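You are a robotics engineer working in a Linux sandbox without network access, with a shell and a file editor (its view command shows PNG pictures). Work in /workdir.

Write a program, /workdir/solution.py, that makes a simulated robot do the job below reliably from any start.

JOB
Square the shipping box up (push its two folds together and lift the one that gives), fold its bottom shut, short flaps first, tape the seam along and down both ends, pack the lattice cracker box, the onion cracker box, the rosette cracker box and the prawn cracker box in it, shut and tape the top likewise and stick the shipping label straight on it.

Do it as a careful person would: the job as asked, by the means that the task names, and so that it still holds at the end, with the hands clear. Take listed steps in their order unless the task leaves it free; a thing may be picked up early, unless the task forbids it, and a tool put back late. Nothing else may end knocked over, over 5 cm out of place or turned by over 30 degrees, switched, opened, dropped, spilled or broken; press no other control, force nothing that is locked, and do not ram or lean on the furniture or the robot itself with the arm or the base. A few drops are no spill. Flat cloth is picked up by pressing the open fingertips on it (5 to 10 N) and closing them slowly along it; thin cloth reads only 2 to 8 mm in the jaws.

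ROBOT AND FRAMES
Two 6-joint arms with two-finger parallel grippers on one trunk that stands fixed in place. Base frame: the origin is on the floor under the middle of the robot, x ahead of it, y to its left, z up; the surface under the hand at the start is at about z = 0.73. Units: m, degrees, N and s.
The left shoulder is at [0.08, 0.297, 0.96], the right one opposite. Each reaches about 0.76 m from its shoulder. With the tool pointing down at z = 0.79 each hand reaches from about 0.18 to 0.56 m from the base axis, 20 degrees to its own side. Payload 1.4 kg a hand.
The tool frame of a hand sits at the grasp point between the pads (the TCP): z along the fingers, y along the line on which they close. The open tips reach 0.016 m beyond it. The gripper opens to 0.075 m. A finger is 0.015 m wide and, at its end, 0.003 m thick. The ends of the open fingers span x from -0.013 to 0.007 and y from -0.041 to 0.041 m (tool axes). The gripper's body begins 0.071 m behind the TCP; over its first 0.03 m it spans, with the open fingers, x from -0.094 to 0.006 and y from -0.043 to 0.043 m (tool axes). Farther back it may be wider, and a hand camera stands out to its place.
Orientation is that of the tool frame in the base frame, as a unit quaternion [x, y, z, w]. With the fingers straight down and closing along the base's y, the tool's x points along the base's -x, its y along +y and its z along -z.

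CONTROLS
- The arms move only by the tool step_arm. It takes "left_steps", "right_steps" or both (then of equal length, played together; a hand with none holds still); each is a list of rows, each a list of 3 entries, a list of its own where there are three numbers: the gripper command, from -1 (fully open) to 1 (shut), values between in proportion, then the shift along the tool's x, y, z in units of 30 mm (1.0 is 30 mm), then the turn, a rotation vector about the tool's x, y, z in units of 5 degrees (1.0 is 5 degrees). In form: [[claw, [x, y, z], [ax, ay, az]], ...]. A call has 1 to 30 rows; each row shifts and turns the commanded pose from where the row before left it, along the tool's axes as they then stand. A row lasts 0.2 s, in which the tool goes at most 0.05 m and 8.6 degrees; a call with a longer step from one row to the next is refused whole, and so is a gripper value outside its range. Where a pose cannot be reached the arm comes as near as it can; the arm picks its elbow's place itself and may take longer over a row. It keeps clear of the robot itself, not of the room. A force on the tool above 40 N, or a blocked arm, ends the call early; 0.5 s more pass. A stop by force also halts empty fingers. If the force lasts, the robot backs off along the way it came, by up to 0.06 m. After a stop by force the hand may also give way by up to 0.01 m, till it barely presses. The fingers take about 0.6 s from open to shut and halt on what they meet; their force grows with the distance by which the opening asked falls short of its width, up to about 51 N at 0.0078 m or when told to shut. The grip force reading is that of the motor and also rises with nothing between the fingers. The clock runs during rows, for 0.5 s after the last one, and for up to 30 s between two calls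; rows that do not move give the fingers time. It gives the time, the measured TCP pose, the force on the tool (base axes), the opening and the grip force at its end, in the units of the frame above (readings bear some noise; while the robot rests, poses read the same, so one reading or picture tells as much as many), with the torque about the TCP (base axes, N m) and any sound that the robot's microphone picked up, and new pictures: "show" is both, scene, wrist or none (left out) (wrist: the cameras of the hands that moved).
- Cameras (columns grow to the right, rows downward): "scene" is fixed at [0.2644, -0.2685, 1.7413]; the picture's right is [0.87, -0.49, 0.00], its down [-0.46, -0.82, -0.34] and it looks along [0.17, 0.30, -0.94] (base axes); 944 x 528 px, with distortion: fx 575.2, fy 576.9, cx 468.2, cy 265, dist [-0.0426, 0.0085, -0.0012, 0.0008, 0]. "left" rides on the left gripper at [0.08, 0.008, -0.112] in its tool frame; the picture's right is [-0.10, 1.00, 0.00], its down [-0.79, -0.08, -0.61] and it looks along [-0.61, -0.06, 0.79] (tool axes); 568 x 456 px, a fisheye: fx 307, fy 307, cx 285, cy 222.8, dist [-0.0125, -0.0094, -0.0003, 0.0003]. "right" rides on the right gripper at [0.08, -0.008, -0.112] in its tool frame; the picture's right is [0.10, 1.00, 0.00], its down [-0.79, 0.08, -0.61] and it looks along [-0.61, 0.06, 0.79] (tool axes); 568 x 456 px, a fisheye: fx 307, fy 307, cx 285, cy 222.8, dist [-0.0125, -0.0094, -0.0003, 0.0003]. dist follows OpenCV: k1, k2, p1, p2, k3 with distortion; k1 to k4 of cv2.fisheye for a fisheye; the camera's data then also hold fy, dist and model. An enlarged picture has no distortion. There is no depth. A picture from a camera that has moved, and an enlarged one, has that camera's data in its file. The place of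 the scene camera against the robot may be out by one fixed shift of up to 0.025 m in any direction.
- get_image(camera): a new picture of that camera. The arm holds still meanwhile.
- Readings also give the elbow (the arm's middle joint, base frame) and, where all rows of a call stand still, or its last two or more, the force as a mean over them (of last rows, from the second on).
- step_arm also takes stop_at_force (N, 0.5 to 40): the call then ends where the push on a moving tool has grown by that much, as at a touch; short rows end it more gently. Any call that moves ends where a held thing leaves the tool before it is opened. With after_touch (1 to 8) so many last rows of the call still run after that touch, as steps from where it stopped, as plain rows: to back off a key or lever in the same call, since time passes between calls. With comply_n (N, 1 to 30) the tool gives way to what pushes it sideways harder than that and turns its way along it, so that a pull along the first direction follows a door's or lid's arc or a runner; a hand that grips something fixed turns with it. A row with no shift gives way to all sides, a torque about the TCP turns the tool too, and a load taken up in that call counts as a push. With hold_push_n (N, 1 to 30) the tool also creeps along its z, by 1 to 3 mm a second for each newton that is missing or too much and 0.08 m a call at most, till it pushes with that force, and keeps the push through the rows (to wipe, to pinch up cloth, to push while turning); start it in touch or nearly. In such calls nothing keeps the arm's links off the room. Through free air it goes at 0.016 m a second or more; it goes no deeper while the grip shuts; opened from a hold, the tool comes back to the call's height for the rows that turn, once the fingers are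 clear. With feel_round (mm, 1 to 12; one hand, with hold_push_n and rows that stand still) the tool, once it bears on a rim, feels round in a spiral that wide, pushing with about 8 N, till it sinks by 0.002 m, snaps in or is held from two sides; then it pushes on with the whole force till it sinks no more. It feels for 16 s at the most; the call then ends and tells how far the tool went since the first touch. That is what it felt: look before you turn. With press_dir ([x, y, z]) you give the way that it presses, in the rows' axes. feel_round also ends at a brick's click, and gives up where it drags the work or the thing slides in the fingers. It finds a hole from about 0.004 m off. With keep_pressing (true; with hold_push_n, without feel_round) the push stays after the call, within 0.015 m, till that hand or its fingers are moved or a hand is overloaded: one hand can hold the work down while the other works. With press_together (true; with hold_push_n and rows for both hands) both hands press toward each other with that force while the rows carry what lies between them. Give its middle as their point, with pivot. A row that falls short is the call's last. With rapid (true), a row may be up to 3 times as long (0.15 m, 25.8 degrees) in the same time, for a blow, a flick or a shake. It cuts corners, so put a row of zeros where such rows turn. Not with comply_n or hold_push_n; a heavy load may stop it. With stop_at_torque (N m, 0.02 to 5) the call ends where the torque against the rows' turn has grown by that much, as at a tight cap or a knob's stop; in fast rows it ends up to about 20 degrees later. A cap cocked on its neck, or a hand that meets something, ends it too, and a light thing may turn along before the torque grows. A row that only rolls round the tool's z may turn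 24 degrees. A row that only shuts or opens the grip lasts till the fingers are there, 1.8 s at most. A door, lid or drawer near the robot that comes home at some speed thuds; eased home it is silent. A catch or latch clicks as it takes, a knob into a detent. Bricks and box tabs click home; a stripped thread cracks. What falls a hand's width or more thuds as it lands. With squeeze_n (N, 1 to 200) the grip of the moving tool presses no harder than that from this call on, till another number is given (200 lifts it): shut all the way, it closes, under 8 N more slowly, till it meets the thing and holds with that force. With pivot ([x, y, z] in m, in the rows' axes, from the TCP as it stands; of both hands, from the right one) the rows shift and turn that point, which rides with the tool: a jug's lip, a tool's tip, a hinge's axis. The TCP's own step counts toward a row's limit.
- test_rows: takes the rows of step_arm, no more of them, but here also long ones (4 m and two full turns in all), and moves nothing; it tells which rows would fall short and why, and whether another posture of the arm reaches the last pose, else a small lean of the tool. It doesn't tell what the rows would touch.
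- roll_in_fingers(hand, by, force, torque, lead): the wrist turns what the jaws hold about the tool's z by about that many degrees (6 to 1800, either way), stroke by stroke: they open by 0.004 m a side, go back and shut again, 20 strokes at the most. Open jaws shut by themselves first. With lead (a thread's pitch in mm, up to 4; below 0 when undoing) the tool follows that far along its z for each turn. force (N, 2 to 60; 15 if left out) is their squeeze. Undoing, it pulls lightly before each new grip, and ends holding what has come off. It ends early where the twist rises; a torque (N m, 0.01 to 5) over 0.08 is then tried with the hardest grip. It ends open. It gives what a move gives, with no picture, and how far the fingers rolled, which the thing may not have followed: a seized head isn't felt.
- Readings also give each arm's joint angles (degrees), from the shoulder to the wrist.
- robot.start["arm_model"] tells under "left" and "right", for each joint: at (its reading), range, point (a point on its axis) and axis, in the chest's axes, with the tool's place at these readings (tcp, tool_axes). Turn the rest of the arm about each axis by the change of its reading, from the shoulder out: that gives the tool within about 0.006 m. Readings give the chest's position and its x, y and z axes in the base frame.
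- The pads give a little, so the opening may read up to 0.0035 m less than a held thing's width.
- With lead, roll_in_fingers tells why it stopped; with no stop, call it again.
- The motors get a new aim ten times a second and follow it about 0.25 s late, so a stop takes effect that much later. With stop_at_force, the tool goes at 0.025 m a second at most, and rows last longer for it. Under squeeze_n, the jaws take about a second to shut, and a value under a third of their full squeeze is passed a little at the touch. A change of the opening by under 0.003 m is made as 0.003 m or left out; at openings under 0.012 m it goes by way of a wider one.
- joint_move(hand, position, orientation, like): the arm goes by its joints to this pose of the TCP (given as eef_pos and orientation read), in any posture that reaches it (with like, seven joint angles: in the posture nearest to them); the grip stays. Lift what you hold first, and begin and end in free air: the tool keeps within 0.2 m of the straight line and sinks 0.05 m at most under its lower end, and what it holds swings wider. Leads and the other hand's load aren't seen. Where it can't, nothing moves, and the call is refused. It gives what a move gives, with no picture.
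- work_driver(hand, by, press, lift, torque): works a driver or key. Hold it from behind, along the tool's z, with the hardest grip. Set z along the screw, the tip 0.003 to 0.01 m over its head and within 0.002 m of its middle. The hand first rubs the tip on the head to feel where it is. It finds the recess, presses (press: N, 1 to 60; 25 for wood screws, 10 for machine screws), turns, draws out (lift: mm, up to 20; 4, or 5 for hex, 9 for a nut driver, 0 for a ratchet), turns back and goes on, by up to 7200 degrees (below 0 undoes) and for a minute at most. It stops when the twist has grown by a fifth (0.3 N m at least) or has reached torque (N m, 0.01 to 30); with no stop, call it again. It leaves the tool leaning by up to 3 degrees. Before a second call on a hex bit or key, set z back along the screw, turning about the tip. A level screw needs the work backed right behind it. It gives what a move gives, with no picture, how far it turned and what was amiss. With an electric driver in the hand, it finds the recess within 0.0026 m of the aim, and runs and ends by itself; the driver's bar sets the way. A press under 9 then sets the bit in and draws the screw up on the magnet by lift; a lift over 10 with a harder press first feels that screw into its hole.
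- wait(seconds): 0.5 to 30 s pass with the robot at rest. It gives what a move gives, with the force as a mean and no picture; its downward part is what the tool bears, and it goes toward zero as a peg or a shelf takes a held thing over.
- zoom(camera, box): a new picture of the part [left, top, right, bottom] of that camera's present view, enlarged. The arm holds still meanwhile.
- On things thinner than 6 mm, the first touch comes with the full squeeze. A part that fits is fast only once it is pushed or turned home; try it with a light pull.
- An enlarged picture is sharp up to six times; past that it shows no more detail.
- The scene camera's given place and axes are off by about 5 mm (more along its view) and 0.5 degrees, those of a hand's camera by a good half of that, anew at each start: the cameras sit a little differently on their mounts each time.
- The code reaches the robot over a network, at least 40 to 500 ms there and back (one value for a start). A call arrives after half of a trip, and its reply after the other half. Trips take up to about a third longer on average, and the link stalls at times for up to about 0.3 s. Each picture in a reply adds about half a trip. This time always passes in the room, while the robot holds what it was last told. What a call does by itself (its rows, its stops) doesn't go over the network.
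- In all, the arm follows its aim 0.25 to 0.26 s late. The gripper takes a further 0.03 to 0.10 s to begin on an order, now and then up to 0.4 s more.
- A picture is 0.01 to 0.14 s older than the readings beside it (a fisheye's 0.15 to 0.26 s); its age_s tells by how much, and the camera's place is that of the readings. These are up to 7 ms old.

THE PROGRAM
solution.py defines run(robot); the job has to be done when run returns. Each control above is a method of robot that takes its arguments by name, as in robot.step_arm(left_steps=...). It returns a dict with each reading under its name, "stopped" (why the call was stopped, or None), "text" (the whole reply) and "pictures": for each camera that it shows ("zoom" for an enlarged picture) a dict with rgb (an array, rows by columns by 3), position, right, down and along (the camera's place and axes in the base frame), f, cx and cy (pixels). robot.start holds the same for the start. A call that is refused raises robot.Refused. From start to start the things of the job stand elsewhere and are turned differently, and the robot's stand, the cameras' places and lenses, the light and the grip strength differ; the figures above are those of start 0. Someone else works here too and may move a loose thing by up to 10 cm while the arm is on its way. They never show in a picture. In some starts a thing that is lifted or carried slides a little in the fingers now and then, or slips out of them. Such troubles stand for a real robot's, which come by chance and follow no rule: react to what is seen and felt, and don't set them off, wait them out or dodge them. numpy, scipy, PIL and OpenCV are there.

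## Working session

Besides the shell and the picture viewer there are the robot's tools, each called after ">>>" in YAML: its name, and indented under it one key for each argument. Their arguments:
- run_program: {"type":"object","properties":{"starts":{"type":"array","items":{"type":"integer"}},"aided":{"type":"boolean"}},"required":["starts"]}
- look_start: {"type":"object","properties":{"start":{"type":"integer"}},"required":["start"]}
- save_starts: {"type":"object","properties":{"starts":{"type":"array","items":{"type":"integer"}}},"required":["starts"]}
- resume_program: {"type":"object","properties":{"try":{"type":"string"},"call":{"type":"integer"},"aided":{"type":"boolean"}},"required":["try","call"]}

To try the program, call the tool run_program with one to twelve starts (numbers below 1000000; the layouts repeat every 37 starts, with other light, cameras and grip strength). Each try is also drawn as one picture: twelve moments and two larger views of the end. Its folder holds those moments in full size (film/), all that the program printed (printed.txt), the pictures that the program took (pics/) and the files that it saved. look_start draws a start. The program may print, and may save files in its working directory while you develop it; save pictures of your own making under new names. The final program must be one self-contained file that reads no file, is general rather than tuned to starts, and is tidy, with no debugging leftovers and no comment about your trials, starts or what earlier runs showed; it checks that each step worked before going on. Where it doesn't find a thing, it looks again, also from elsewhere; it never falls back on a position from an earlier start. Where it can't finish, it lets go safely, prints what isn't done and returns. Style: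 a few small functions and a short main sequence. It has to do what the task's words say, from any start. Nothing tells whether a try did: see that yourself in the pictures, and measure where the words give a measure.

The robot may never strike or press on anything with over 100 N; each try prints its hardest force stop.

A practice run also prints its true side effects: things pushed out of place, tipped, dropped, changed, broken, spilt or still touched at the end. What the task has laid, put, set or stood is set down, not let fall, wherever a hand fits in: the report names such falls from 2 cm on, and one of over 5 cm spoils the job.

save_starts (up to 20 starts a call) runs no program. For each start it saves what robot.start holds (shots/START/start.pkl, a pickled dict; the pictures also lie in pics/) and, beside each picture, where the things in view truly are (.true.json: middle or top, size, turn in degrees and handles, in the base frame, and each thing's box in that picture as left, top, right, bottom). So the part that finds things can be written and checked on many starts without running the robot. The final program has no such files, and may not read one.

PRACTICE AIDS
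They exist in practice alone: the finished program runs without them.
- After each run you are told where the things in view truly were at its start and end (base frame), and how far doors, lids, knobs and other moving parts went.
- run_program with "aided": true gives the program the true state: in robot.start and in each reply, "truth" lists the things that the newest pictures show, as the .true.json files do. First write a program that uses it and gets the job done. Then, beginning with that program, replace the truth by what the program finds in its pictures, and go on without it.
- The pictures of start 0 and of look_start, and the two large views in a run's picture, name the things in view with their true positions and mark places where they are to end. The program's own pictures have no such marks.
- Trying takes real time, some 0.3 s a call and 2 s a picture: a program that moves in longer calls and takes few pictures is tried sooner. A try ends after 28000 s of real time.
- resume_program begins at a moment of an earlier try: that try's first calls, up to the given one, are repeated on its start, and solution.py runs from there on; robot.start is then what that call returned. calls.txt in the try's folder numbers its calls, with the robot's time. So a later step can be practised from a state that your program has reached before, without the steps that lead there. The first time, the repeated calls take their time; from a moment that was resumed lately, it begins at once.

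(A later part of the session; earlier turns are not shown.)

```bash
cd /workdir && cat src/d_scene.py src/e_poses.py
```

```text
# ---------------------------------------------------------------- what is where

def lengthwise(views, F):
    """Turns the flat box's frame the right way round: the dark slit between its upper flaps is nearer to the fold that stays down."""
    def shade(view, F):
        lines = grid(np.arange(-0.042, -0.017, 0.002), np.r_[-0.12:-0.06:0.01, 0.07:0.13:0.01], [0.002])
        u, v = np.clip(view.pixels(place(inverse(view.T) @ F, lines)), 0, view.size - 1).astype(int).T
        light, seen = view.tones[v, u, 2].reshape(13, -1), (view.free[v, u] > 0.5).reshape(13, -1).all(0)
        return ((light.max(0) - light.min(0)) * seen).sum()

    return max(F, F @ HALF_TURN, key=lambda F: sum(shade(view, F) for view in views))


class Scene:
    """The cameras' calibration and the frames of the things on the table."""

    def __init__(self, rig):
        self.rig, self.at, self.home, self.tone, self.box = rig, {}, {}, {}, None
        self.form, self.aside = dict(THINGS), {}
        self.eye, self.eye_spread = camera_pose(rig.robot.start["pictures"]["scene"]), (0.5, 0.012)

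    def blocks(self, *but):
        """The room that the things and the two walls beside the table take; until they are known, all but the nearest room."""
        if not self.at:
            return [(pose(R=spin(2, heading)) @ pose((distance + 0.1, 0, 1)), np.array([0.1, 1.5, 1]))
                    for heading, distance in ((-45, 0.62), (0, 0.62), (45, 0.6), (90, 0.45))] + [(pose((0.5, 0, TABLE)), np.array([1, 1, 0.085]))]
        blocks = [(T @ pose(self.form[name][2]), np.array(self.form[name][3]))
                  for name, T in self.at.items() if name not in but + ("table",)]
        walls = [((0, 0.72, 0.5), (1.5, 0.1, 1)), ((0.48, 0, 0.5), (0.1, 1.5, 1))] * ("walls" not in but)
        blocks += self.box.blocks() if self.box and "box" not in but else []
        return blocks + [(self.at["table"] @ pose(p), np.array(half)) for p, half in walls]

    def room(self, frames, outline, but=(), overhang=0.03):
        """Scores frames of a thing by how far its outline is from other things, the trunk and the table's edge."""
        P = place(frames, outline) * [1, 1, 0] + 0.75 * Z
        gap = overhang - block_gap(P, 0, (self.at["table"], TABLE_TOP))
        for block in self.blocks(*but) + [(raised(TRUNK[0], -0.07), TRUNK[1])]:
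            gap = np.minimum(gap, block_gap(P, 0, block))
        return 500 * gap.min(-1)

    def views(self, target):
        """Pictures from the scene camera and from each hand whose camera faces the target."""
        arms = [arm for arm in self.rig.arms if unit(place(inverse(arm.pose @ arm.mount), target))[2] > 0.6]
        return [self.view(arm) for arm in [None] + arms]

    def transit(self, arm, goal, width=None, but=(), **options):
        self.rig.transit(arm, goal, self.blocks(*but), width, **options)

    def view(self, arm=None, spread=(0.6, 0.0025)):
        """A new picture from a hand's camera or, with no arm, from the scene camera."""
        name = arm.name if arm else "scene"
        picture = self.rig.robot.get_image(camera=name)["pictures"][name]
        view = View(picture, arm.pose @ arm.mount if arm else self.eye, spread if arm else self.eye_spread, self.tone.get(name, 0.))
        for each in self.rig.arms:
            view.hide_arm(each, each is arm)
        return view

    def balance(self, name, views):
        """Takes the tone of the bare table as a camera's zero."""
        tones = []
        for view in views:
            uv = view.pixels(place(inverse(view.T), grid(np.arange(0.36, 0.62, 0.005), np.arange(-0.5, 0.2, 0.005), [TABLE])))
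            u, v = uv[((uv > 0) & (uv < view.size)).all(1)].astype(int).T
            tones += list(view.tones[v, u][view.free[v, u] > 0.5])
        tones = np.array([t for t in tones if t[1] - t[0] > 0.05])
        check(len(tones) > 100, "the %s camera does not show the table" % name)
        self.tone[name] = np.median(tones[tones[:, 2] > np.percentile(tones[:, 2], 90) - 0.3], 0)
        for view in views:
            view.tones -= self.tone[name]

    def everywhere(self, name):
        """The spots on the table at which a thing may lie."""
        if name == "leaflet":
            spots = grid(np.arange(-0.05, 0.19, 0.015), np.arange(-0.3, 0.3, 0.015), range(-25, 26, 5))
        else:
            step, turn, most = dict(flat=(0.025, 10, 180), gun=(0.018, 9, 180), label=(0.014, 15, 75)).get(name, (0.014, 24, 180))
            spots = grid(np.arange(-0.38, 0.3, step), np.arange(-0.6, 0.6, step), range(-most, most, turn))
        return np.c_[place(self.at["table"], spots * [1, 1, 0])[:, :2], spots[:, 2] + heading_of(self.at["table"])]

    def candidates(self, name, form, views, spots):
        """Fits one form of a thing at the spots where it seems to be; its first faces have to show, as they tell its heading."""
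        (faces, colours), z, middle, half = form
        others, fits = self.blocks(name, "walls"), []
        for spot in itertools.islice(search([view.without(others) for view in views], (faces, colours), z, spots), 9):
            T = level(spot, z) @ pose(middle)
            seeing = [view.without([(B, size) for B, size in others if B[2, 3] < FLAT + 0.005 or
                                    length((B - view.T)[:3, 3]) < length((T - view.T)[:3, 3])]) for view in views]
            seeing.sort(key=lambda view: -len(view.shades(place(T, grid(*[(-1, 0, 1)] * 3) * half))) / (0.6 + length((T - view.T)[:3, 3])))
            fit = Fit(lambda x: moved(level(x, z), faces), colours, spot, (0.02, 0.02, 15), seeing[:5], max(0.012, max(half) / 6), 0.008)
            fits.append((fit.share * (fit.covariance[2, 2] < 2.5 ** 2 and fit.hits[:7].sum() > 7), fit.x, form))
            if len(fits) > (name in CRACKERS) and max(share for share, _, _ in fits) > (0.7 if len(fits) < 4 else 0.55):
                break
        return fits

    def find(self, name, views, spots=None):
        """Looks for a thing at the spots, or all over the table, and notes its frame if it shows well enough.

        A thing that has been in a hand may lie on another of its faces.
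        """
        forms = [THINGS[name]] + FALLEN.get(name, []) * (name in self.aside)
        fits = [fit for form in forms for fit in self.candidates(name, form, views, self.everywhere(name) if spots is None else spots)]
        share, spot, form = max(fits, key=lambda fit: fit[0] + 0.04 * (fit[2] is self.form[name]))
        if share < 0.5:
            return False
        self.at[name], self.form[name] = level(spot, form[1]), form
        if name == "flat":
            self.at[name] = lengthwise(views, self.at[name])
        return True

    def recheck(self, name):
        """Looks at a thing again before it is touched, and returns how far it is from where it was."""
        before, ((faces, colours), _, middle, _) = self.at[name], self.form[name]
        views = self.views(place(before, np.array(middle)))
        near = grid(*[np.linspace(-1, 1, 5)] * 3) * [0.015, 0.015, 8] + spot_of(before)
        around = grid(*[np.arange(-0.13, 0.13, 0.013)] * 2, range(-180, 180, 12)) + spot_of(before)
        if not (self.find(name, views, near) or Fit(lambda x: moved(before, faces), colours, [], [], views, 0.005).share > 0.6
                or self.find(name, views, around)):
            aims = [arm.aim for arm in self.rig.arms]
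            self.seek(name)
            if apart(self.at[name], before) < 0.03:
                for arm, aim in zip(self.rig.arms, aims):
                    self.transit(arm, aim)
        return apart(self.at[name], before)

    def whole(self, names):
        """A model of the named things as they stand."""
        return model(*[(moved(self.at[n], faces[None]), colour) for n in names for faces, colour in zip(*THINGS[n][0])])

    def refine(self, views):
        """Fits all known things to the views at once; the first view is the scene camera's, which is corrected too."""
        names = list(self.at)
        fit = Fit(lambda x: np.vstack([moved(level(spot, THINGS[n][1]), THINGS[n][0][0]) for n, spot in zip(names, x.reshape(-1, 3))]),
                  self.whole(names)[1], np.concatenate([spot_of(self.at[n]) for n in names]), (0.02, 0.02, 5) * len(names), views, 0)
        self.at = {n: level(spot, THINGS[n][1]) for n, spot in zip(names, fit.x.reshape(-1, 3))}
        self.eye = views[0].T = nudged(views[0].T, fit.nudges[0])

    def postures(self, arm, count, targets, liked=()):
        """Unlike poses of a hand from which its camera shows the targets, and from some of them the liked points."""
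        share = RANDOM.uniform(size=(6, 6000))
        R = down(arm.side * (45 - 135 * share[0]), 65 * share[1]) @ spin(2, 220 * share[2] - 110)
        T = pose(np.c_[0.15 + 0.4 * share[3], arm.side * (0.55 * share[4] - 0.1), 0.88 + 0.14 * share[5]], R)
        rays = unit(place(inverse(T @ arm.mount), np.array([*targets, *liked])))
        seen = (rays[..., 2] > 0.72) & (rays[..., 1] < 0.2)
        T = T[(arm.margin(T) > 10) & seen[:, :len(targets)].all(1) & (seen.all(1) | (RANDOM.uniform(size=len(T)) < 0.03))]
        T = T[arm.clearance(T, self.blocks(), OPEN, self.rig.other(arm).spheres(), 0.8) > 0.04]
        check(len(T), "the %s hand has no room to look" % arm.name)
        q, chosen = arm.ik(T), [0]
        while len(chosen) < count:
            chosen.append(length(q[:, None] - q[chosen]).min(1).argmax())
        return T[sorted(set(chosen), key=lambda i: q[i, 5])]

    def calibrate(self, shots, names, rounds):
        """Finds the joints' offsets and the cameras' seats from hand pictures of these things, which it shifts to suit."""
        faces, colours = self.whole(names)
        spread = np.r_[([2] * 5 + [3] + [0.3] * 3 + [0.003] * 3) * 2, 0.03, 0.03, 3]
        z = np.r_[np.concatenate([np.r_[arm.offset, arm.seat] for arm in self.rig.arms]), 0, 0, 0] / spread

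        def predicted(z, arm, q):
            own = (z * spread)[12 * (arm.side < 0):][:12]
            return inverse(level((z * spread)[24:], 0)) @ arm.fk(q + own[:6]) @ arm.camera @ nudged(pose(), own[6:])

        for reach, start in rounds:
            sights = []
            for arm, q, view in shots:
                view.T, view.spread = predicted(z, arm, q), np.repeat(start, 3)
                fit = Fit(lambda x: faces, colours, [], [], [view], reach, 0.02)
                weight = np.linalg.cholesky(np.linalg.inv(fit.covariance + np.diag(np.repeat((0.35, 0.0015), 3) ** 2))).T
                sights += [(arm, q, nudged(view.T, fit.nudges[0]), weight)] * bool(fit.share > 0.55)
            z = least_squares(lambda z: np.concatenate([z] + [w @ difference(predicted(z, arm, q), T) for arm, q, T, w in sights]),
                              z, loss="soft_l1", f_scale=1.5, max_nfev=10).x
        world = level((z * spread)[24:], 0)
        self.eye, self.at = world @ self.eye, {name: world @ T for name, T in self.at.items()}
        for arm, q, view in shots:
            view.T, view.spread = world @ predicted(z, arm, q), np.repeat((0.6, 0.0025), 3)
        for arm, own in zip(self.rig.arms, (z * spread)[:24].reshape(2, 12)):
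            check(sum(sight[0] is arm for sight in sights) > 1, "the %s camera does not show the things" % arm.name)
            change, arm.offset, arm.seat = own[:6] - arm.offset, own[:6], own[6:]
            arm.q, arm.aim = arm.q + change, arm.fk(arm.ik(arm.aim) + change)

    def park(self, arm):
        """Folds an arm up out of the way."""
        self.transit(arm, arm.fk(arm.folded))

    def watch(self, arm, T, width=None):
        """Takes a hand aside, to where its camera overlooks the work in frame T."""
        x, y, z, pitch = grid((0.31, 0.27, 0.35, 0.22, 0.17), (0.38, 0.33, 0.28, 0.22, 0.16), (0.98, 1.03), (42, 32, 22)).T
        poses = pose(np.c_[x, T[1, 3] + y * arm.side, z], down(-arm.side * np.degrees(np.arctan2(y, T[0, 3] - x)), pitch))
        cost = 150 * np.maximum(0.34 - np.hypot(y, T[0, 3] - x), 0) + (42 - pitch) / 10
        self.transit(arm, arm.easiest(pose(), poses, self.blocks(), cost=cost)[0], width)

    def look_around(self):
        """Pictures from each hand in unlike postures, and one from the scene camera with the arms pieced out."""
        shots, overviews = [], []
        for arm in self.rig.arms:
            self.park(arm)
        for arm, far in zip(self.rig.arms, ((0.5, 0.2, TABLE), (0.3, -0.45, TABLE))):
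            for i, T in enumerate(self.postures(arm, 7, [(0.43, -0.16, TABLE)], [far])):
                self.transit(arm, T)
                self.rig.grip(arm, OPEN, 1)
                shots.append((arm, arm.q, self.view(arm)))
                overviews += [self.view()] if i % 2 == 0 else []
            self.balance(arm.name, [view for owner, _, view in shots if owner is arm])
            self.park(arm)
        overview = self.view()
        for view in overviews:
            overview.tones = np.where(overview.free[..., None] > 0, overview.tones, view.tones)
            overview.free = np.maximum(overview.free, view.free)
        self.balance("scene", [overview])
        return shots, overview

    def survey(self):
        """Finds everything, and calibrates the arms and cameras on the way."""
        shots, overview = self.look_around()
        views = [overview] + [view for _, _, view in shots]
        spots = grid(np.arange(0.2, 0.7, 0.025), np.arange(-0.5, 0.2, 0.025), range(-180, 0, 10))
        self.at["flat"] = level(next(search(views, *THINGS["flat"][:2], spots, 1)), THINGS["flat"][1])
        self.calibrate(shots, ["flat"], ((0.05, (3, 0.015)), (0.02, (1.5, 0.007))))
        faces, colours = self.whole(["flat"])
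        overview.T = nudged(overview.T, Fit(lambda x: faces, colours, [], [], [overview], 0.04).nudges[0])
        spots = grid(np.arange(0.3, 0.85, 0.02), np.arange(-0.55, 0.1, 0.02), range(-60, 20, 3))
        spot = next(search(views, TABLE_RIM, TABLE, spots, 1, 400))
        self.at["table"] = level(Fit(lambda x: moved(level(x, TABLE), THINGS["table"][0][0]), ["table"], spot, (0.03, 0.03, 3), views, 0, 0.03).x, TABLE)
        missing = [name for name in list(THINGS)[1:] if not self.find(name, views)]
        self.refine(views)
        self.calibrate(shots, [name for name in self.at if name not in ("table", "leaflet")], ((0.008, (1, 0.005)),))
        overview.T = self.eye
        self.refine(views)
        self.eye_spread = (0.08, 0.001)
        for name in missing:
            self.find(name, views) or self.seek(name)
        self.home = dict(self.at)

    def seek(self, name):
        """Looks for a thing again, from the scene camera and with the hands over one part of the table after another."""
        parts = [(arm, arm.side * across) for arm in self.rig.arms for across in (0.4, 0.1)]
        for arm, across in parts[2:] + parts[:2] if name == "gun" else parts:
            if len(arm.held) == 0 and arm.jaws > 0.05:
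                views = []
                for T in self.postures(arm, 2, [place(self.at["table"], (-0.2, across, 0))]):
                    self.rig.transit(arm, T, self.blocks(name))
                    views.append(self.view(arm))
                self.park(arm)
                if self.find(name, views + [self.view()]):
                    return
        raise Trouble("the %s was not found" % name)

# ---------------------------------------------------------------- hand poses in the box's frame
# Side 1 is the left hand and the left end of the box, side -1 the right.

FLAT, STANDING, UPRIGHT = THINGS["flat"][1], 0.861, 0.786
LID = 0.055
LEAD = -4


def inward(side):
    return 90 - 90 * side


def flap_grip(side, angle=0., wall=-1, along=0.065, pitch=40):
    """A grip on the near (-1) or far (1) upper flap, by the end on this side."""
    hinge = pose((0, 0.082 * wall, 0.051), spin(0, wall * angle))
    return hinge @ pose((-side * along, 0, 0.06), down(inward(side), pitch))


def near_grip(shear):
    """Grips on the near flap that keep clear of the short flap, which stands close behind it in a sheared box."""
    along = np.clip(0.085 - 0.038 / np.tan(np.radians(min(shear, 80))), -0.02, 0.065)
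    return lambda side, angle=0.: flap_grip(side, angle, -1, along)


def end_grip(side, angle=0.):
    """A grip on the very end of the far flap, which leaves the box's top free."""
    return flap_grip(side, angle, 1, 0.097, 74)


def on_flap(heading, angle, reach, aside, lean, tilt=0.):
    """Fingertips on the outside of the upper flap that folds toward the heading."""
    hinge = (-0.11, 0, 0.047) if heading % 180 == 0 else (-0.082, 0, 0.051)
    point = spin(2, heading) @ (hinge + spin(1, angle) @ [-0.002, 0, reach])
    return tip_at(point + aside, spin(0, tilt) @ down(heading, lean), np.interp(angle, (30, 90), (SLANTED_EDGE, STRAIGHT_EDGE)))


def on_short_flap(side, angle, aside=0.):
    """Two fingertips, which take a short flap down into the box."""
    stages = (0, 45, 80, 100, 140, 165)
    reach, y, lean, tilt = (np.interp(angle, stages, values) for values in (
        (0.066, 0.067, 0.063, 0.061, 0.058, 0.058), (aside, 0.6 * aside, 0, 0.004, 0.012, 0.012),
        (28, 36, 38, 38, 24, 10), (4, 5, 7, 7, 12, 12)))
    return on_flap(inward(side), angle, reach, y * Y, lean, tilt)


def holding_short_flap(angle):
    """The right hand's shut fingers, which keep to the near half of their flap."""
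    reach, y, lean = (np.interp(angle, (0, 45, 60, 95), values) for values in (
        (0.062, 0.067, 0.065, 0.054), (0, 0, -0.009, -0.02), (30, 38, 40, 48)))
    return on_flap(180, angle, reach, y * Y, lean)


def on_near_flap(angle):
    reach, x, lean = (np.interp(angle, (0, 50, 85), values) for values in ((0.062, 0.065, 0.056), (0.01, 0.01, 0.04), (22, 38, 40)))
    return on_flap(90, angle, reach, x * X, lean)


def on_far_flap(angle, width):
    """The left hand's far finger on the far flap; its other finger comes down on the near flap."""
    reach = np.interp(angle, (30, 90), (0.064, 0.06)) * toward(angle)
    return tip_at((-0.055, 0.082 - reach[1] - width / 2, 0.053 + reach[0]), down(0, 45), 0.003)


def on_right_wall(shear):
    return tip_at((0.112, -0.08, 0.022) + 0.125 * toward(shear), down(172, 60), SLANTED_EDGE)


def on_lid(z):
    """The left hand flat on the far flap, out of the tape gun's way."""
    return tip_at((-0.02, 0.058, LID + z), down(-55, 72), STRAIGHT_EDGE)


def rolling(x, z, tilt, y=0.):
    """The gun's frame with its roller at x, y and z over the lid, and the handle leading to the left by tilt."""
    R = spin(1, -tilt) @ np.array([[0, 1, 0], [0, 0, -1], [-1, 0, 0]])
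    return pose(np.array([x, y, LID + z]) - R @ ROLLER, R)


def in_box(x, y, z, lean=0.):
    """The left hand with a cracker box whose middle is at x, y, z."""
    return pose((x, y, z), spin(0, lean)) @ CRACKER_GRIP


def clamps(side):
    """Shut fingers on a long wall: for each stage of turning the box over, poses to choose from.

    They stand nearly square to the wall, since slanted fingertips slide on card.
    """
    slant, roll = grid((30, 60, 90), range(-15, 106, 20)).T
    R = spin(1, slant) @ down(-76 * side, 90)
    return np.array([tip_at((-0.012, 0.084 * side, z), R @ spin(2, side * (slant - roll + 68 - turn))) for z, turn in (
        (-0.04, 0), (0.01, 15), (0.028, 45), (0.028, 75), (0.028, 105), (0.015, 135), (-0.012, 135), (-0.037, 135))])


def at_fold(side, x):
    """In the flat box's frame: shut fingers on the table beside a fold, lowest corner first, in several slants to choose from."""
    return np.array([tip_at((-side * x, -0.028, -0.0065), spin(2, 8 * side * np.sign(slant)) @ spin(0, slant) @ spin(1, -side * lean) @ down(90),
                            STRAIGHT_EDGE if slant > 0 else SLANTED_EDGE) for lean in ((28, 18) if side > 0 else [14]) for slant in (15, 28, -14)])


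def pressing(arm, P):
    """In the base frame: fingertips on points, leaning as their distance from the shoulder asks."""
    d = P - arm.axis
    pitch = np.interp(length(d[..., :2]), (0.3, 0.6, 0.7), (5, 35, 55))
    return tip_at(P, down(np.degrees(np.arctan2(d[..., 1], d[..., 0])), pitch), STRAIGHT_EDGE)


def flat_hand(pitch, roll):
    """Fingers that point along x and close vertically."""
    return down(0, pitch) @ spin(2, 90 * np.asarray(roll))


LIFTING_GRIP = flap_grip(1, 0, 1, 0.05, 45)
SCOOP = [shifted(pose((0, 0.082, 0.131), spin(0, -33)) @ pose((0, -0.082, -0.131)) @ LIFTING_GRIP, d)
         for d in ((0, 0.008, 0.032), (0, 0, 0), (0, 0.005, 0), (-0.03, 0.12, -0.03))]
CRACKER_GRIP = pose((0.018, 0, 0.003), down(0, 43))
GUN_GRIP, TAPING_GRIP = pose((0.042, 0, -0.004), down(180, np.array([-7, -10])))
```

```bash
cd /workdir && cat src/e_things.py src/j_pack.py src/k_label.py
```

```text
# ---------------------------------------------------------------- the tape gun and the cracker boxes

def from_above(places, z, ends, pitches):
    """Grips across a thing's y."""
    x, end, pitch = grid(places, ends, pitches).T
    return pose(np.c_[x, 0 * x, z + 0 * x], down(end, pitch))


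LOOSE = ("gun",) + CRACKERS
HANDLE_GRIPS = np.vstack([from_above([0.025], -0.004, [0], range(10, 51, 10)), from_above([0.03], -0.004, [180], range(-30, 31, 10))])
CRACKER_GRIPS = from_above((-0.022, 0, 0.022), 0.003, (0, 180), range(-30, 61, 10))
NOSE_GRIPS = pose(ROLLER + 0.008 * Z, down(*grid((-30, 150), range(-20, 41, 10)).T))
GUN_STEPS = grid(*[np.arange(-0.16, 0.17, 0.02)] * 2, range(-60, 61, 15))
PACKING_GRIPS = np.array([CRACKER_GRIP, HALF_TURN @ CRACKER_GRIP])
SLANTS = grid((0, -11, 11, -22, 22, -40, 40), (0, -6, 6), (0, -11, 11))


def holding(arm, name, grip):
    """Notes that the arm holds a thing by this grip."""
    T, arm.grip = inverse(grip), grip
    if name == "gun":
        arm.carry([[*place(T, HUB), 0.055], [*place(T, ROLLER), 0.022], [*place(T, -0.05 * X), 0.02]], 5, place(T, 0.11 * X), place(T, ROLLER), name)
    else:
        arm.carry([[*place(T, x * X), 0.03] for x in (-0.025, 0.025)], 0.5, name=name)
    return arm


def span(name):
    return 0.058 if name == "gun" else OPEN


def hovering(T):
    return raised(backed(T, 0.035), 0.04)


def handling(scene, arm, name, T):
    """How easily the open hand gets to poses at a thing."""
    arm, blocks = copy.copy(arm), scene.blocks(name)
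    arm.carry(None)
    return np.minimum(np.minimum(*(arm.ease(pose(), P, blocks, span(name) - 0.005, TABLE - 0.014) for P in (T, hovering(T)))), 8)


def slanted(scene, arm, name, T, grips):
    """For each grip on a thing in frame T, the easiest slant of it, which the jaws straighten as they shut, and its score."""
    R = spin(2, SLANTS[:, 2]) @ spin(0, SLANTS[:, 0]) @ spin(1, SLANTS[:, 1])
    poses = pose(grips[:, None, :3, 3] + np.maximum(np.abs(SLANTS[:, :1]) - 22, 0) / 3500 * Z, R @ grips[:, None, :3, :3])
    score = handling(scene, arm, name, T @ poses) - np.abs(SLANTS) @ [1 / 6, 1 / 8, 1 / 4]
    return poses[np.arange(len(grips)), score.argmax(1)], score.max(1)


def on_edge(scene, name):
    return scene.form[name][1] > THINGS[name][1] + 0.002


def readiness(scene, name):
    """The easiest of the grips by which a thing is used, and its score."""
    arm, grips = (scene.rig.right, GUN_GRIP[None]) if name == "gun" else (scene.rig.left, PACKING_GRIPS)
    score = slanted(scene, arm, name, scene.at[name], grips)[1] - 99 * on_edge(scene, name)
    return grips[score.argmax()], score.max()


def take(scene, arm, name, grip):
    """Takes a thing up; returns whether it lay as expected and is in the hand."""
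    rig, before, form = scene.rig, scene.at[name], scene.form[name]
    slant = slanted(scene, arm, name, before, grip[None])[0][0]
    scene.transit(arm, hovering(before @ slant), OPEN)
    scene.recheck(name)
    T = scene.at[name]
    T = T @ HALF_TURN if name in CRACKERS and T[:3, 0] @ before[:3, 0] < 0 else T
    if apart(T, before) > 0.025 or scene.form[name][1] != form[1]:
        return False
    arm.jaws = span(name)
    rig.settle({arm: blend(T @ slant, hovering(T @ slant), 0.7)})
    rig.settle({arm: T @ slant}, tolerance=0.003)
    rig.grip(arm, 0, 4, squeeze_n=200 if name == "gun" else 25)
    if abs(arm.width - (0.022 if name == "gun" else 2 * form[3][1] - 0.001)) > 0.007:
        rig.grip(arm, OPEN)
        rig.go({arm: hovering(arm.pose)})
        scene.recheck(name)
        return False
    found = (inverse(T) @ arm.pose)[:3] * [[1], [0], [1]]
    holding(arm, name, pose(found[:, 3], frame(found[:, 2], found[:, 0])))
    scene.aside[name] = scene.at.pop(name)
    rig.go({arm: hovering(T @ slant)}, speed=0.015)
    return still_held(scene, arm, name)


def still_held(scene, arm, name):
    """Whether a thing is still in the hand; if it has slipped out, it is looked for."""
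    if arm.width > 0.012:
        return True
    arm.carry(None)
    scene.rig.grip(arm, OPEN, 1)
    scene.seek(name)
    return False


def regard_gun(scene):
    """Finds by the right hand's camera how the gun sits in the fingers, in which it sags; returns whether it showed."""
    right, (faces, colours) = scene.rig.right, THINGS["gun"][0]
    pads = pose(right.grip[:3, 3])
    right.carry(None)

    def grip(x):
        return nudged(pads, x) @ inverse(pads) @ right.grip

    fit = Fit(lambda x: moved(right.pose @ inverse(grip(x)), faces), colours, np.zeros(6), (1, 6, 1, 0.005, 0.001, 0.002),
              [scene.view(right, (0.2, 0.001))], 0.015, 0.004)
    holding(right, "gun", grip(fit.x * (fit.share > 0.5)))
    return fit.share > 0.5


def put(scene, arm, name, T):
    """Sets the thing in the hand down in frame T."""
    if name == "gun" and arm.side < 0:
        regard_gun(scene)
    rig, goal = scene.rig, T @ slanted(scene, arm, name, T, arm.grip[None])[0][0]
    scene.transit(arm, hovering(goal), speed=0.025)
    rig.settle({arm: blend(goal, hovering(goal), 0.4)}, tries=1)
    if still_held(scene, arm, name):
        rig.go({arm: (raised(goal, -0.004), -2 * Z)}, learn=0.5, touching=[arm], speed=0.006)
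        arm.carry(None)
        rig.go({arm: raised(goal, -0.002)}, speed=0.006)
        rig.grip(arm, span(name))
        arm.jaws = OPEN
        rig.go({arm: hovering(arm.pose)}, speed=0.02)
        scene.at[name] = level(spot_of(T), T[2, 3])
        scene.recheck(name)


def free_frames(scene, name, z):
    """Frames in which a thing has room on its side of the table, scored by how far they are from the work and the edges."""
    if name == "gun":
        spots, outline = grid(np.arange(0, 0.6, 0.025), np.arange(-0.75, -0.35, 0.025), range(-70, 101, 10)), GUN_OUTLINE
    else:
        spots, outline = grid(np.arange(0.2, 0.7, 0.025), np.arange(0.05, 0.6, 0.025), range(0, 360, 30)), CRACKER_OUTLINE
    frames = level(spots, z)
    frames = frames[scene.room(frames, outline, (name,), -0.01) > 5]
    P = place(frames, outline)
    inside = -block_gap(P, 0, (scene.at["table"], TABLE_TOP)).max(1)
    return frames, 60 * np.minimum(length(P[..., :2] - [0.45, -0.1]).min(1), 0.36) + 40 * np.minimum(inside, 0.08)


def grips_on(scene, name):
    return HANDLE_GRIPS if name == "gun" else CRACKER_GRIPS[np.abs(CRACKER_GRIPS[:, 0, 3]) < scene.form[name][3][0]]


def handiest(scene, names):
    """The thing that is the easiest to get hold of."""
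    return max(names, key=lambda name: max(slanted(scene, arm, name, scene.at[name], grips_on(scene, name))[1].max() for arm in scene.rig.arms))


def move(scene, name, frames, worth):
    """Moves a thing to the one of the frames that is worth most and can be reached."""
    plans, family = [], grips_on(scene, name)
    for arm in scene.rig.arms:
        here = slanted(scene, arm, name, scene.at[name], family)[1]
        for k in np.argsort(-here)[:12]:
            if here[k] > max(here.max() - 4, -12):
                there = handling(scene, arm, name, frames @ family[k]) if len(frames) > 1 else slanted(scene, arm, name, frames, family[[k]])[1]
                score = 3 * np.minimum(np.minimum(there, here[k]), 5) + here[k] / 3 + worth
                plans.append((score.max(), arm, frames[score.argmax()], family[k]))
    check(plans, "the %s is out of reach" % name)
    _, arm, T, grip = max(plans, key=lambda plan: plan[0])
    if name in CRACKERS:
        scene.park(scene.rig.other(arm))
    if take(scene, arm, name, grip):
        put(scene, arm, name, T)
    if name in CRACKERS and arm.side < 0:
        scene.park(arm)


def handle_reach(scene, frames):
    return handling(scene, scene.rig.right, "gun", frames[:, None] @ HANDLE_GRIPS[::2]).max(1)


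def next_drag(scene):
    """The gun's frames on a short, free way to where its handle can be reached, and the grip by which to pull it."""
    distance, heading = grid(np.arange(0.06, 0.25, 0.02), range(-53, 18, 10)).T
    frames = scene.at["gun"] @ pose(np.linspace(0, 1, 5)[:, None, None] * distance[:, None] * toward(heading))
    room = scene.room(frames, GUN_OUTLINE[3:], ("gun",), -0.01)
    way = frames[:, (handle_reach(scene, frames[-1]) - 15 * distance + np.minimum(room.min(0) - min(room[0, 0], 4), 0)).argmax()]
    return way, NOSE_GRIPS[handling(scene, scene.rig.right, "gun", way[:, None] @ NOSE_GRIPS).min(0).argmax()]


def drag_gun(scene):
    """Pulls the gun out by its nose, for its handle cannot be reached under the trunk."""
    rig, right = scene.rig, scene.rig.right
    way, grip = next_drag(scene)
    scene.transit(right, hovering(way[0] @ grip), OPEN)
    if scene.recheck("gun") < 0.03:
        way = scene.at["gun"] @ inverse(way[0]) @ way
        rig.settle({right: blend(grip, hovering(grip), 0.7)}, way[0])
        rig.settle({right: grip}, way[0], tolerance=0.003)
        rig.grip(right, 0, 4, squeeze_n=25)
        rig.go({right: list(way @ grip)}, learn=0.5, speed=0.01)
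        rig.go({right: right.pose})
        scene.at["gun"] = level(spot_of(right.pose @ inverse(grip)), way[0, 2, 3])
        rig.grip(right, OPEN)
        rig.go({right: hovering(right.pose)}, speed=0.02)
        scene.recheck("gun")


def clear_away(scene, name, later=None):
    """Moves a thing out of the way, to where it is easy to take up for its use in the later scene; one on edge is laid over."""
    arm, grips = (scene.rig.right, GUN_GRIP[None]) if name == "gun" else (scene.rig.left, PACKING_GRIPS)
    if name == "gun" and slanted(scene, arm, name, scene.at[name], HANDLE_GRIPS)[1].max() < min(
            1, handling(scene, arm, name, scene.at[name] @ NOSE_GRIPS).max()):
        return drag_gun(scene)
    frames, score = free_frames(scene, name, THINGS[name][1])
    if not len(frames):
        return
    ready = handling(later or scene, arm, name, frames[:, None] @ grips).max(1)
    if on_edge(scene, name):
        half = scene.form[name][3]
        R = spin(0, 60) if half[0] > half[1] else spin(1, 75)
        frames = frames @ pose((np.abs(R[2]) @ half + TABLE - THINGS[name][1]) * Z, R)
    move(scene, name, frames, np.maximum(ready, ready / 5) + score)


# ---------------------------------------------------------------- packing

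SLOTS = ((1, -0.027), (-1, -0.027), (1, 0.011), (-1, 0.011))


def packing_station(box):
    left, right = box.rig.arms
    goals = [(right, flap_grip(-1)), (right, raised(flap_grip(-1), 0.03)), (left, in_box(0.045, 0, 0.178))]
    goals += [(left, in_box(0.058, 0.045 * side, z, 9 * side)) for side in (1, -1) for z in (-0.027, 0.08)]
    return Station(box.scene, UPRIGHT, (0.44, -0.02, -80), range(-14, 36, 7), goals)


def when_packing(box):
    """The scene as it will be with the box standing ready for the cracker boxes."""
    scene = copy.copy(box.scene)
    scene.at = dict(scene.at)
    Box(scene, packing_station(box).best(LOOSE)[0], 90)
    return scene


def awkward(scene):
    """The cracker boxes that are left when the left hand has taken all that it can, one after the other."""
    for name in CRACKERS * 3:
        if name in scene.at and readiness(scene, name)[1] > 1:
            del scene.at[name]
    return [name for name in CRACKERS if name in scene.at]


def stow(box, name, side, z):
    """Lets the cracker box in the left hand down along a long wall at the right end; returns whether it got there."""
    scene, rig, left = box.scene, box.rig, box.rig.left

    def go(x, y, height, lean=0, tries=1, **options):
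        rig.settle({left: in_box(x, side * y, height, side * lean)}, box.T, tries, **options)

    for _ in range(3):
        scene.transit(left, box.T @ in_box(0.045, 0, 0.178), speed=0.025)
        if not still_held(scene, left, name):
            return False
        if box.look(0.015, 1, 3) < 0.02:
            break
    go(0.045, 0, 0.135, tries=2)
    go(0.058, 0, 0.13, tries=2, tolerance=0.003)
    go(0.058, 0.02, z + 0.075, 8, learn=0.3)
    go(0.058, 0.046, z + 0.05, 10, 2, slack=0.025)
    go(0.058, 0.044, z + 0.012, 8, 2, slack=0.025)
    go(0.058, 0.042, z - 0.003, 6, learn=0.3, speed=0.007)
    left.carry(None)
    rig.grip(left, 0.063)
    rig.go({left: [in_box(0.058, 0.04 * side, z + 0.04, 8 * side), in_box(0.055, 0.02 * side, 0.09), in_box(0.05, 0, 0.175)]}, box.T, speed=0.02)
    return True


def pack(box):
    scene, left = box.scene, box.rig.left
    for _ in range(20):
        waiting = [name for name in CRACKERS if name not in box.packed]
        if not waiting:
            scene.watch(left, box.T)
            return box.look(0.015, 1, 3)
        grip, score, name = max(((*readiness(scene, name), name) for name in waiting), key=lambda choice: choice[1])
        if score < 1:
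            clear_away(scene, handiest(scene, waiting))
        elif take(scene, left, name, grip) and stow(box, name, *SLOTS[len(box.packed)]):
            box.packed.append(name)
    raise Trouble("the %s cracker box could not be packed" % waiting[0])


# ---------------------------------------------------------------- the label

LABEL_Y = 0.027


def laying(roll):
    """The hand's poses that lay the hanging label on the box, and that back away from it."""
    return np.array([pose((x, LABEL_Y, 0.049 + z), flat_hand(pitch, roll)) for x, z, pitch in (
        (-0.03, 0.085, 72), (-0.032, 0.065, 74), (-0.043, 0.045, 78), (-0.052, 0.025, 80), (-0.056, 0.014, 80),
        (-0.085, 0.014, 80), (-0.1, 0.03, 72))])


def on_label(x, z):
    return tip_at((x, LABEL_Y, 0.049 + z), down(90, 40), STRAIGHT_EDGE)


def label_in(scene, T, reach):
    """Looks for the label about a frame; returns its spot in that frame, if it shows."""
    fit = Fit(lambda x: moved(T @ level(x, 0), sheet(0, 0, 0.057, 0.038)), ["label"], np.zeros(3), (reach, reach, 500 * reach),
              scene.views(T[:3, 3]), reach, 0.008)
    return fit.x if fit.share > 0.55 else None


def take_label(box):
    """Pinches the end of the label that stands out from its feeder and peels it off."""
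    scene, rig, (left, right) = box.scene, box.rig, box.rig.arms
    scene.watch(right, box.T)
    for _ in range(4):
        pitch, roll = grid((72, 64), (1, -1)).T
        grips = pose((-0.057, 0, 0.004), flat_hand(pitch, roll))
        ease = [left.ease(scene.at["label"], T, scene.blocks("label"), 0.03) for T in (grips, shifted(grips, -0.05 * X), raised(grips, 0.1))]
        left.grip = grip = grips[(np.minimum(np.min(ease, 0), 8) + roll).argmax()]
        scene.transit(left, scene.at["label"] @ shifted(grip, (-0.05, 0, 0.01)), 0.03)
        if scene.recheck("label") > 0.02:
            continue
        L = scene.at["label"]
        rig.settle({left: shifted(grip, -0.04 * X)}, L, 3, 0.002)
        rig.settle({left: grip}, L, 3, 0.002)
        rig.grip(left, 0, 4, squeeze_n=200)
        rig.go({left: [shifted(grip, d) for d in ((0, 0, 0.01), (0.005, 0, 0.025), (0.01, 0, 0.05), (0, 0, 0.1))]}, L, 0.3, speed=0.006)
        left.carry([[0, 0, 0.06, 0.05]], name="label")
        scene.transit(left, box.T @ raised(laying(np.sign(grip[2, 1]))[0], 0.02), speed=0.02)
        if label_in(scene, L, 0.006) is None:
            return
        left.carry(None)
    raise Trouble("the label did not come off its feeder")


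def stick_label(box):
    scene, rig, (left, right) = box.scene, box.rig, box.rig.arms
    way = laying(np.sign(left.grip[2, 1]))
    for _ in range(3):
        scene.transit(left, box.T @ raised(way[0], 0.02), speed=0.02)
        if box.look(0.015, 1, 1) < 0.02:
            break
    B = box.T
    left.carry(None)
    for T in way[:5]:
        rig.settle({left: T}, B, tolerance=0.003)
    scene.transit(right, B @ on_label(0.025, 0.05), 0.03)
    rig.settle({right: on_label(0.025, 0.02)}, B)
    rig.go({right: (on_label(0.025, 0), -8 * Z)}, B, 0.5, touching=[right], speed=0.008)
    rig.grip(left, 0.012)
    rig.go({left: list(way[5:])}, B, 0.3, speed=0.006)
    scene.park(left)
    for x in (0.04, 0, -0.04):
        rig.go({right: (on_label(x, 0), -7 * Z)}, B, 0.5, touching=[right], speed=0.008)
    rig.go({right: [right.pose, raised(right.pose, 0.05)]}, speed=0.015)
    scene.watch(right, B)


def check_label(box):
    box.look(0.015, 1, 1)
    spot = label_in(box.scene, box.T @ pose((0, LABEL_Y, LID)), 0.015)
    check(spot is not None and abs(spot[2]) < 8, "the label does not lie straight on the box")
```

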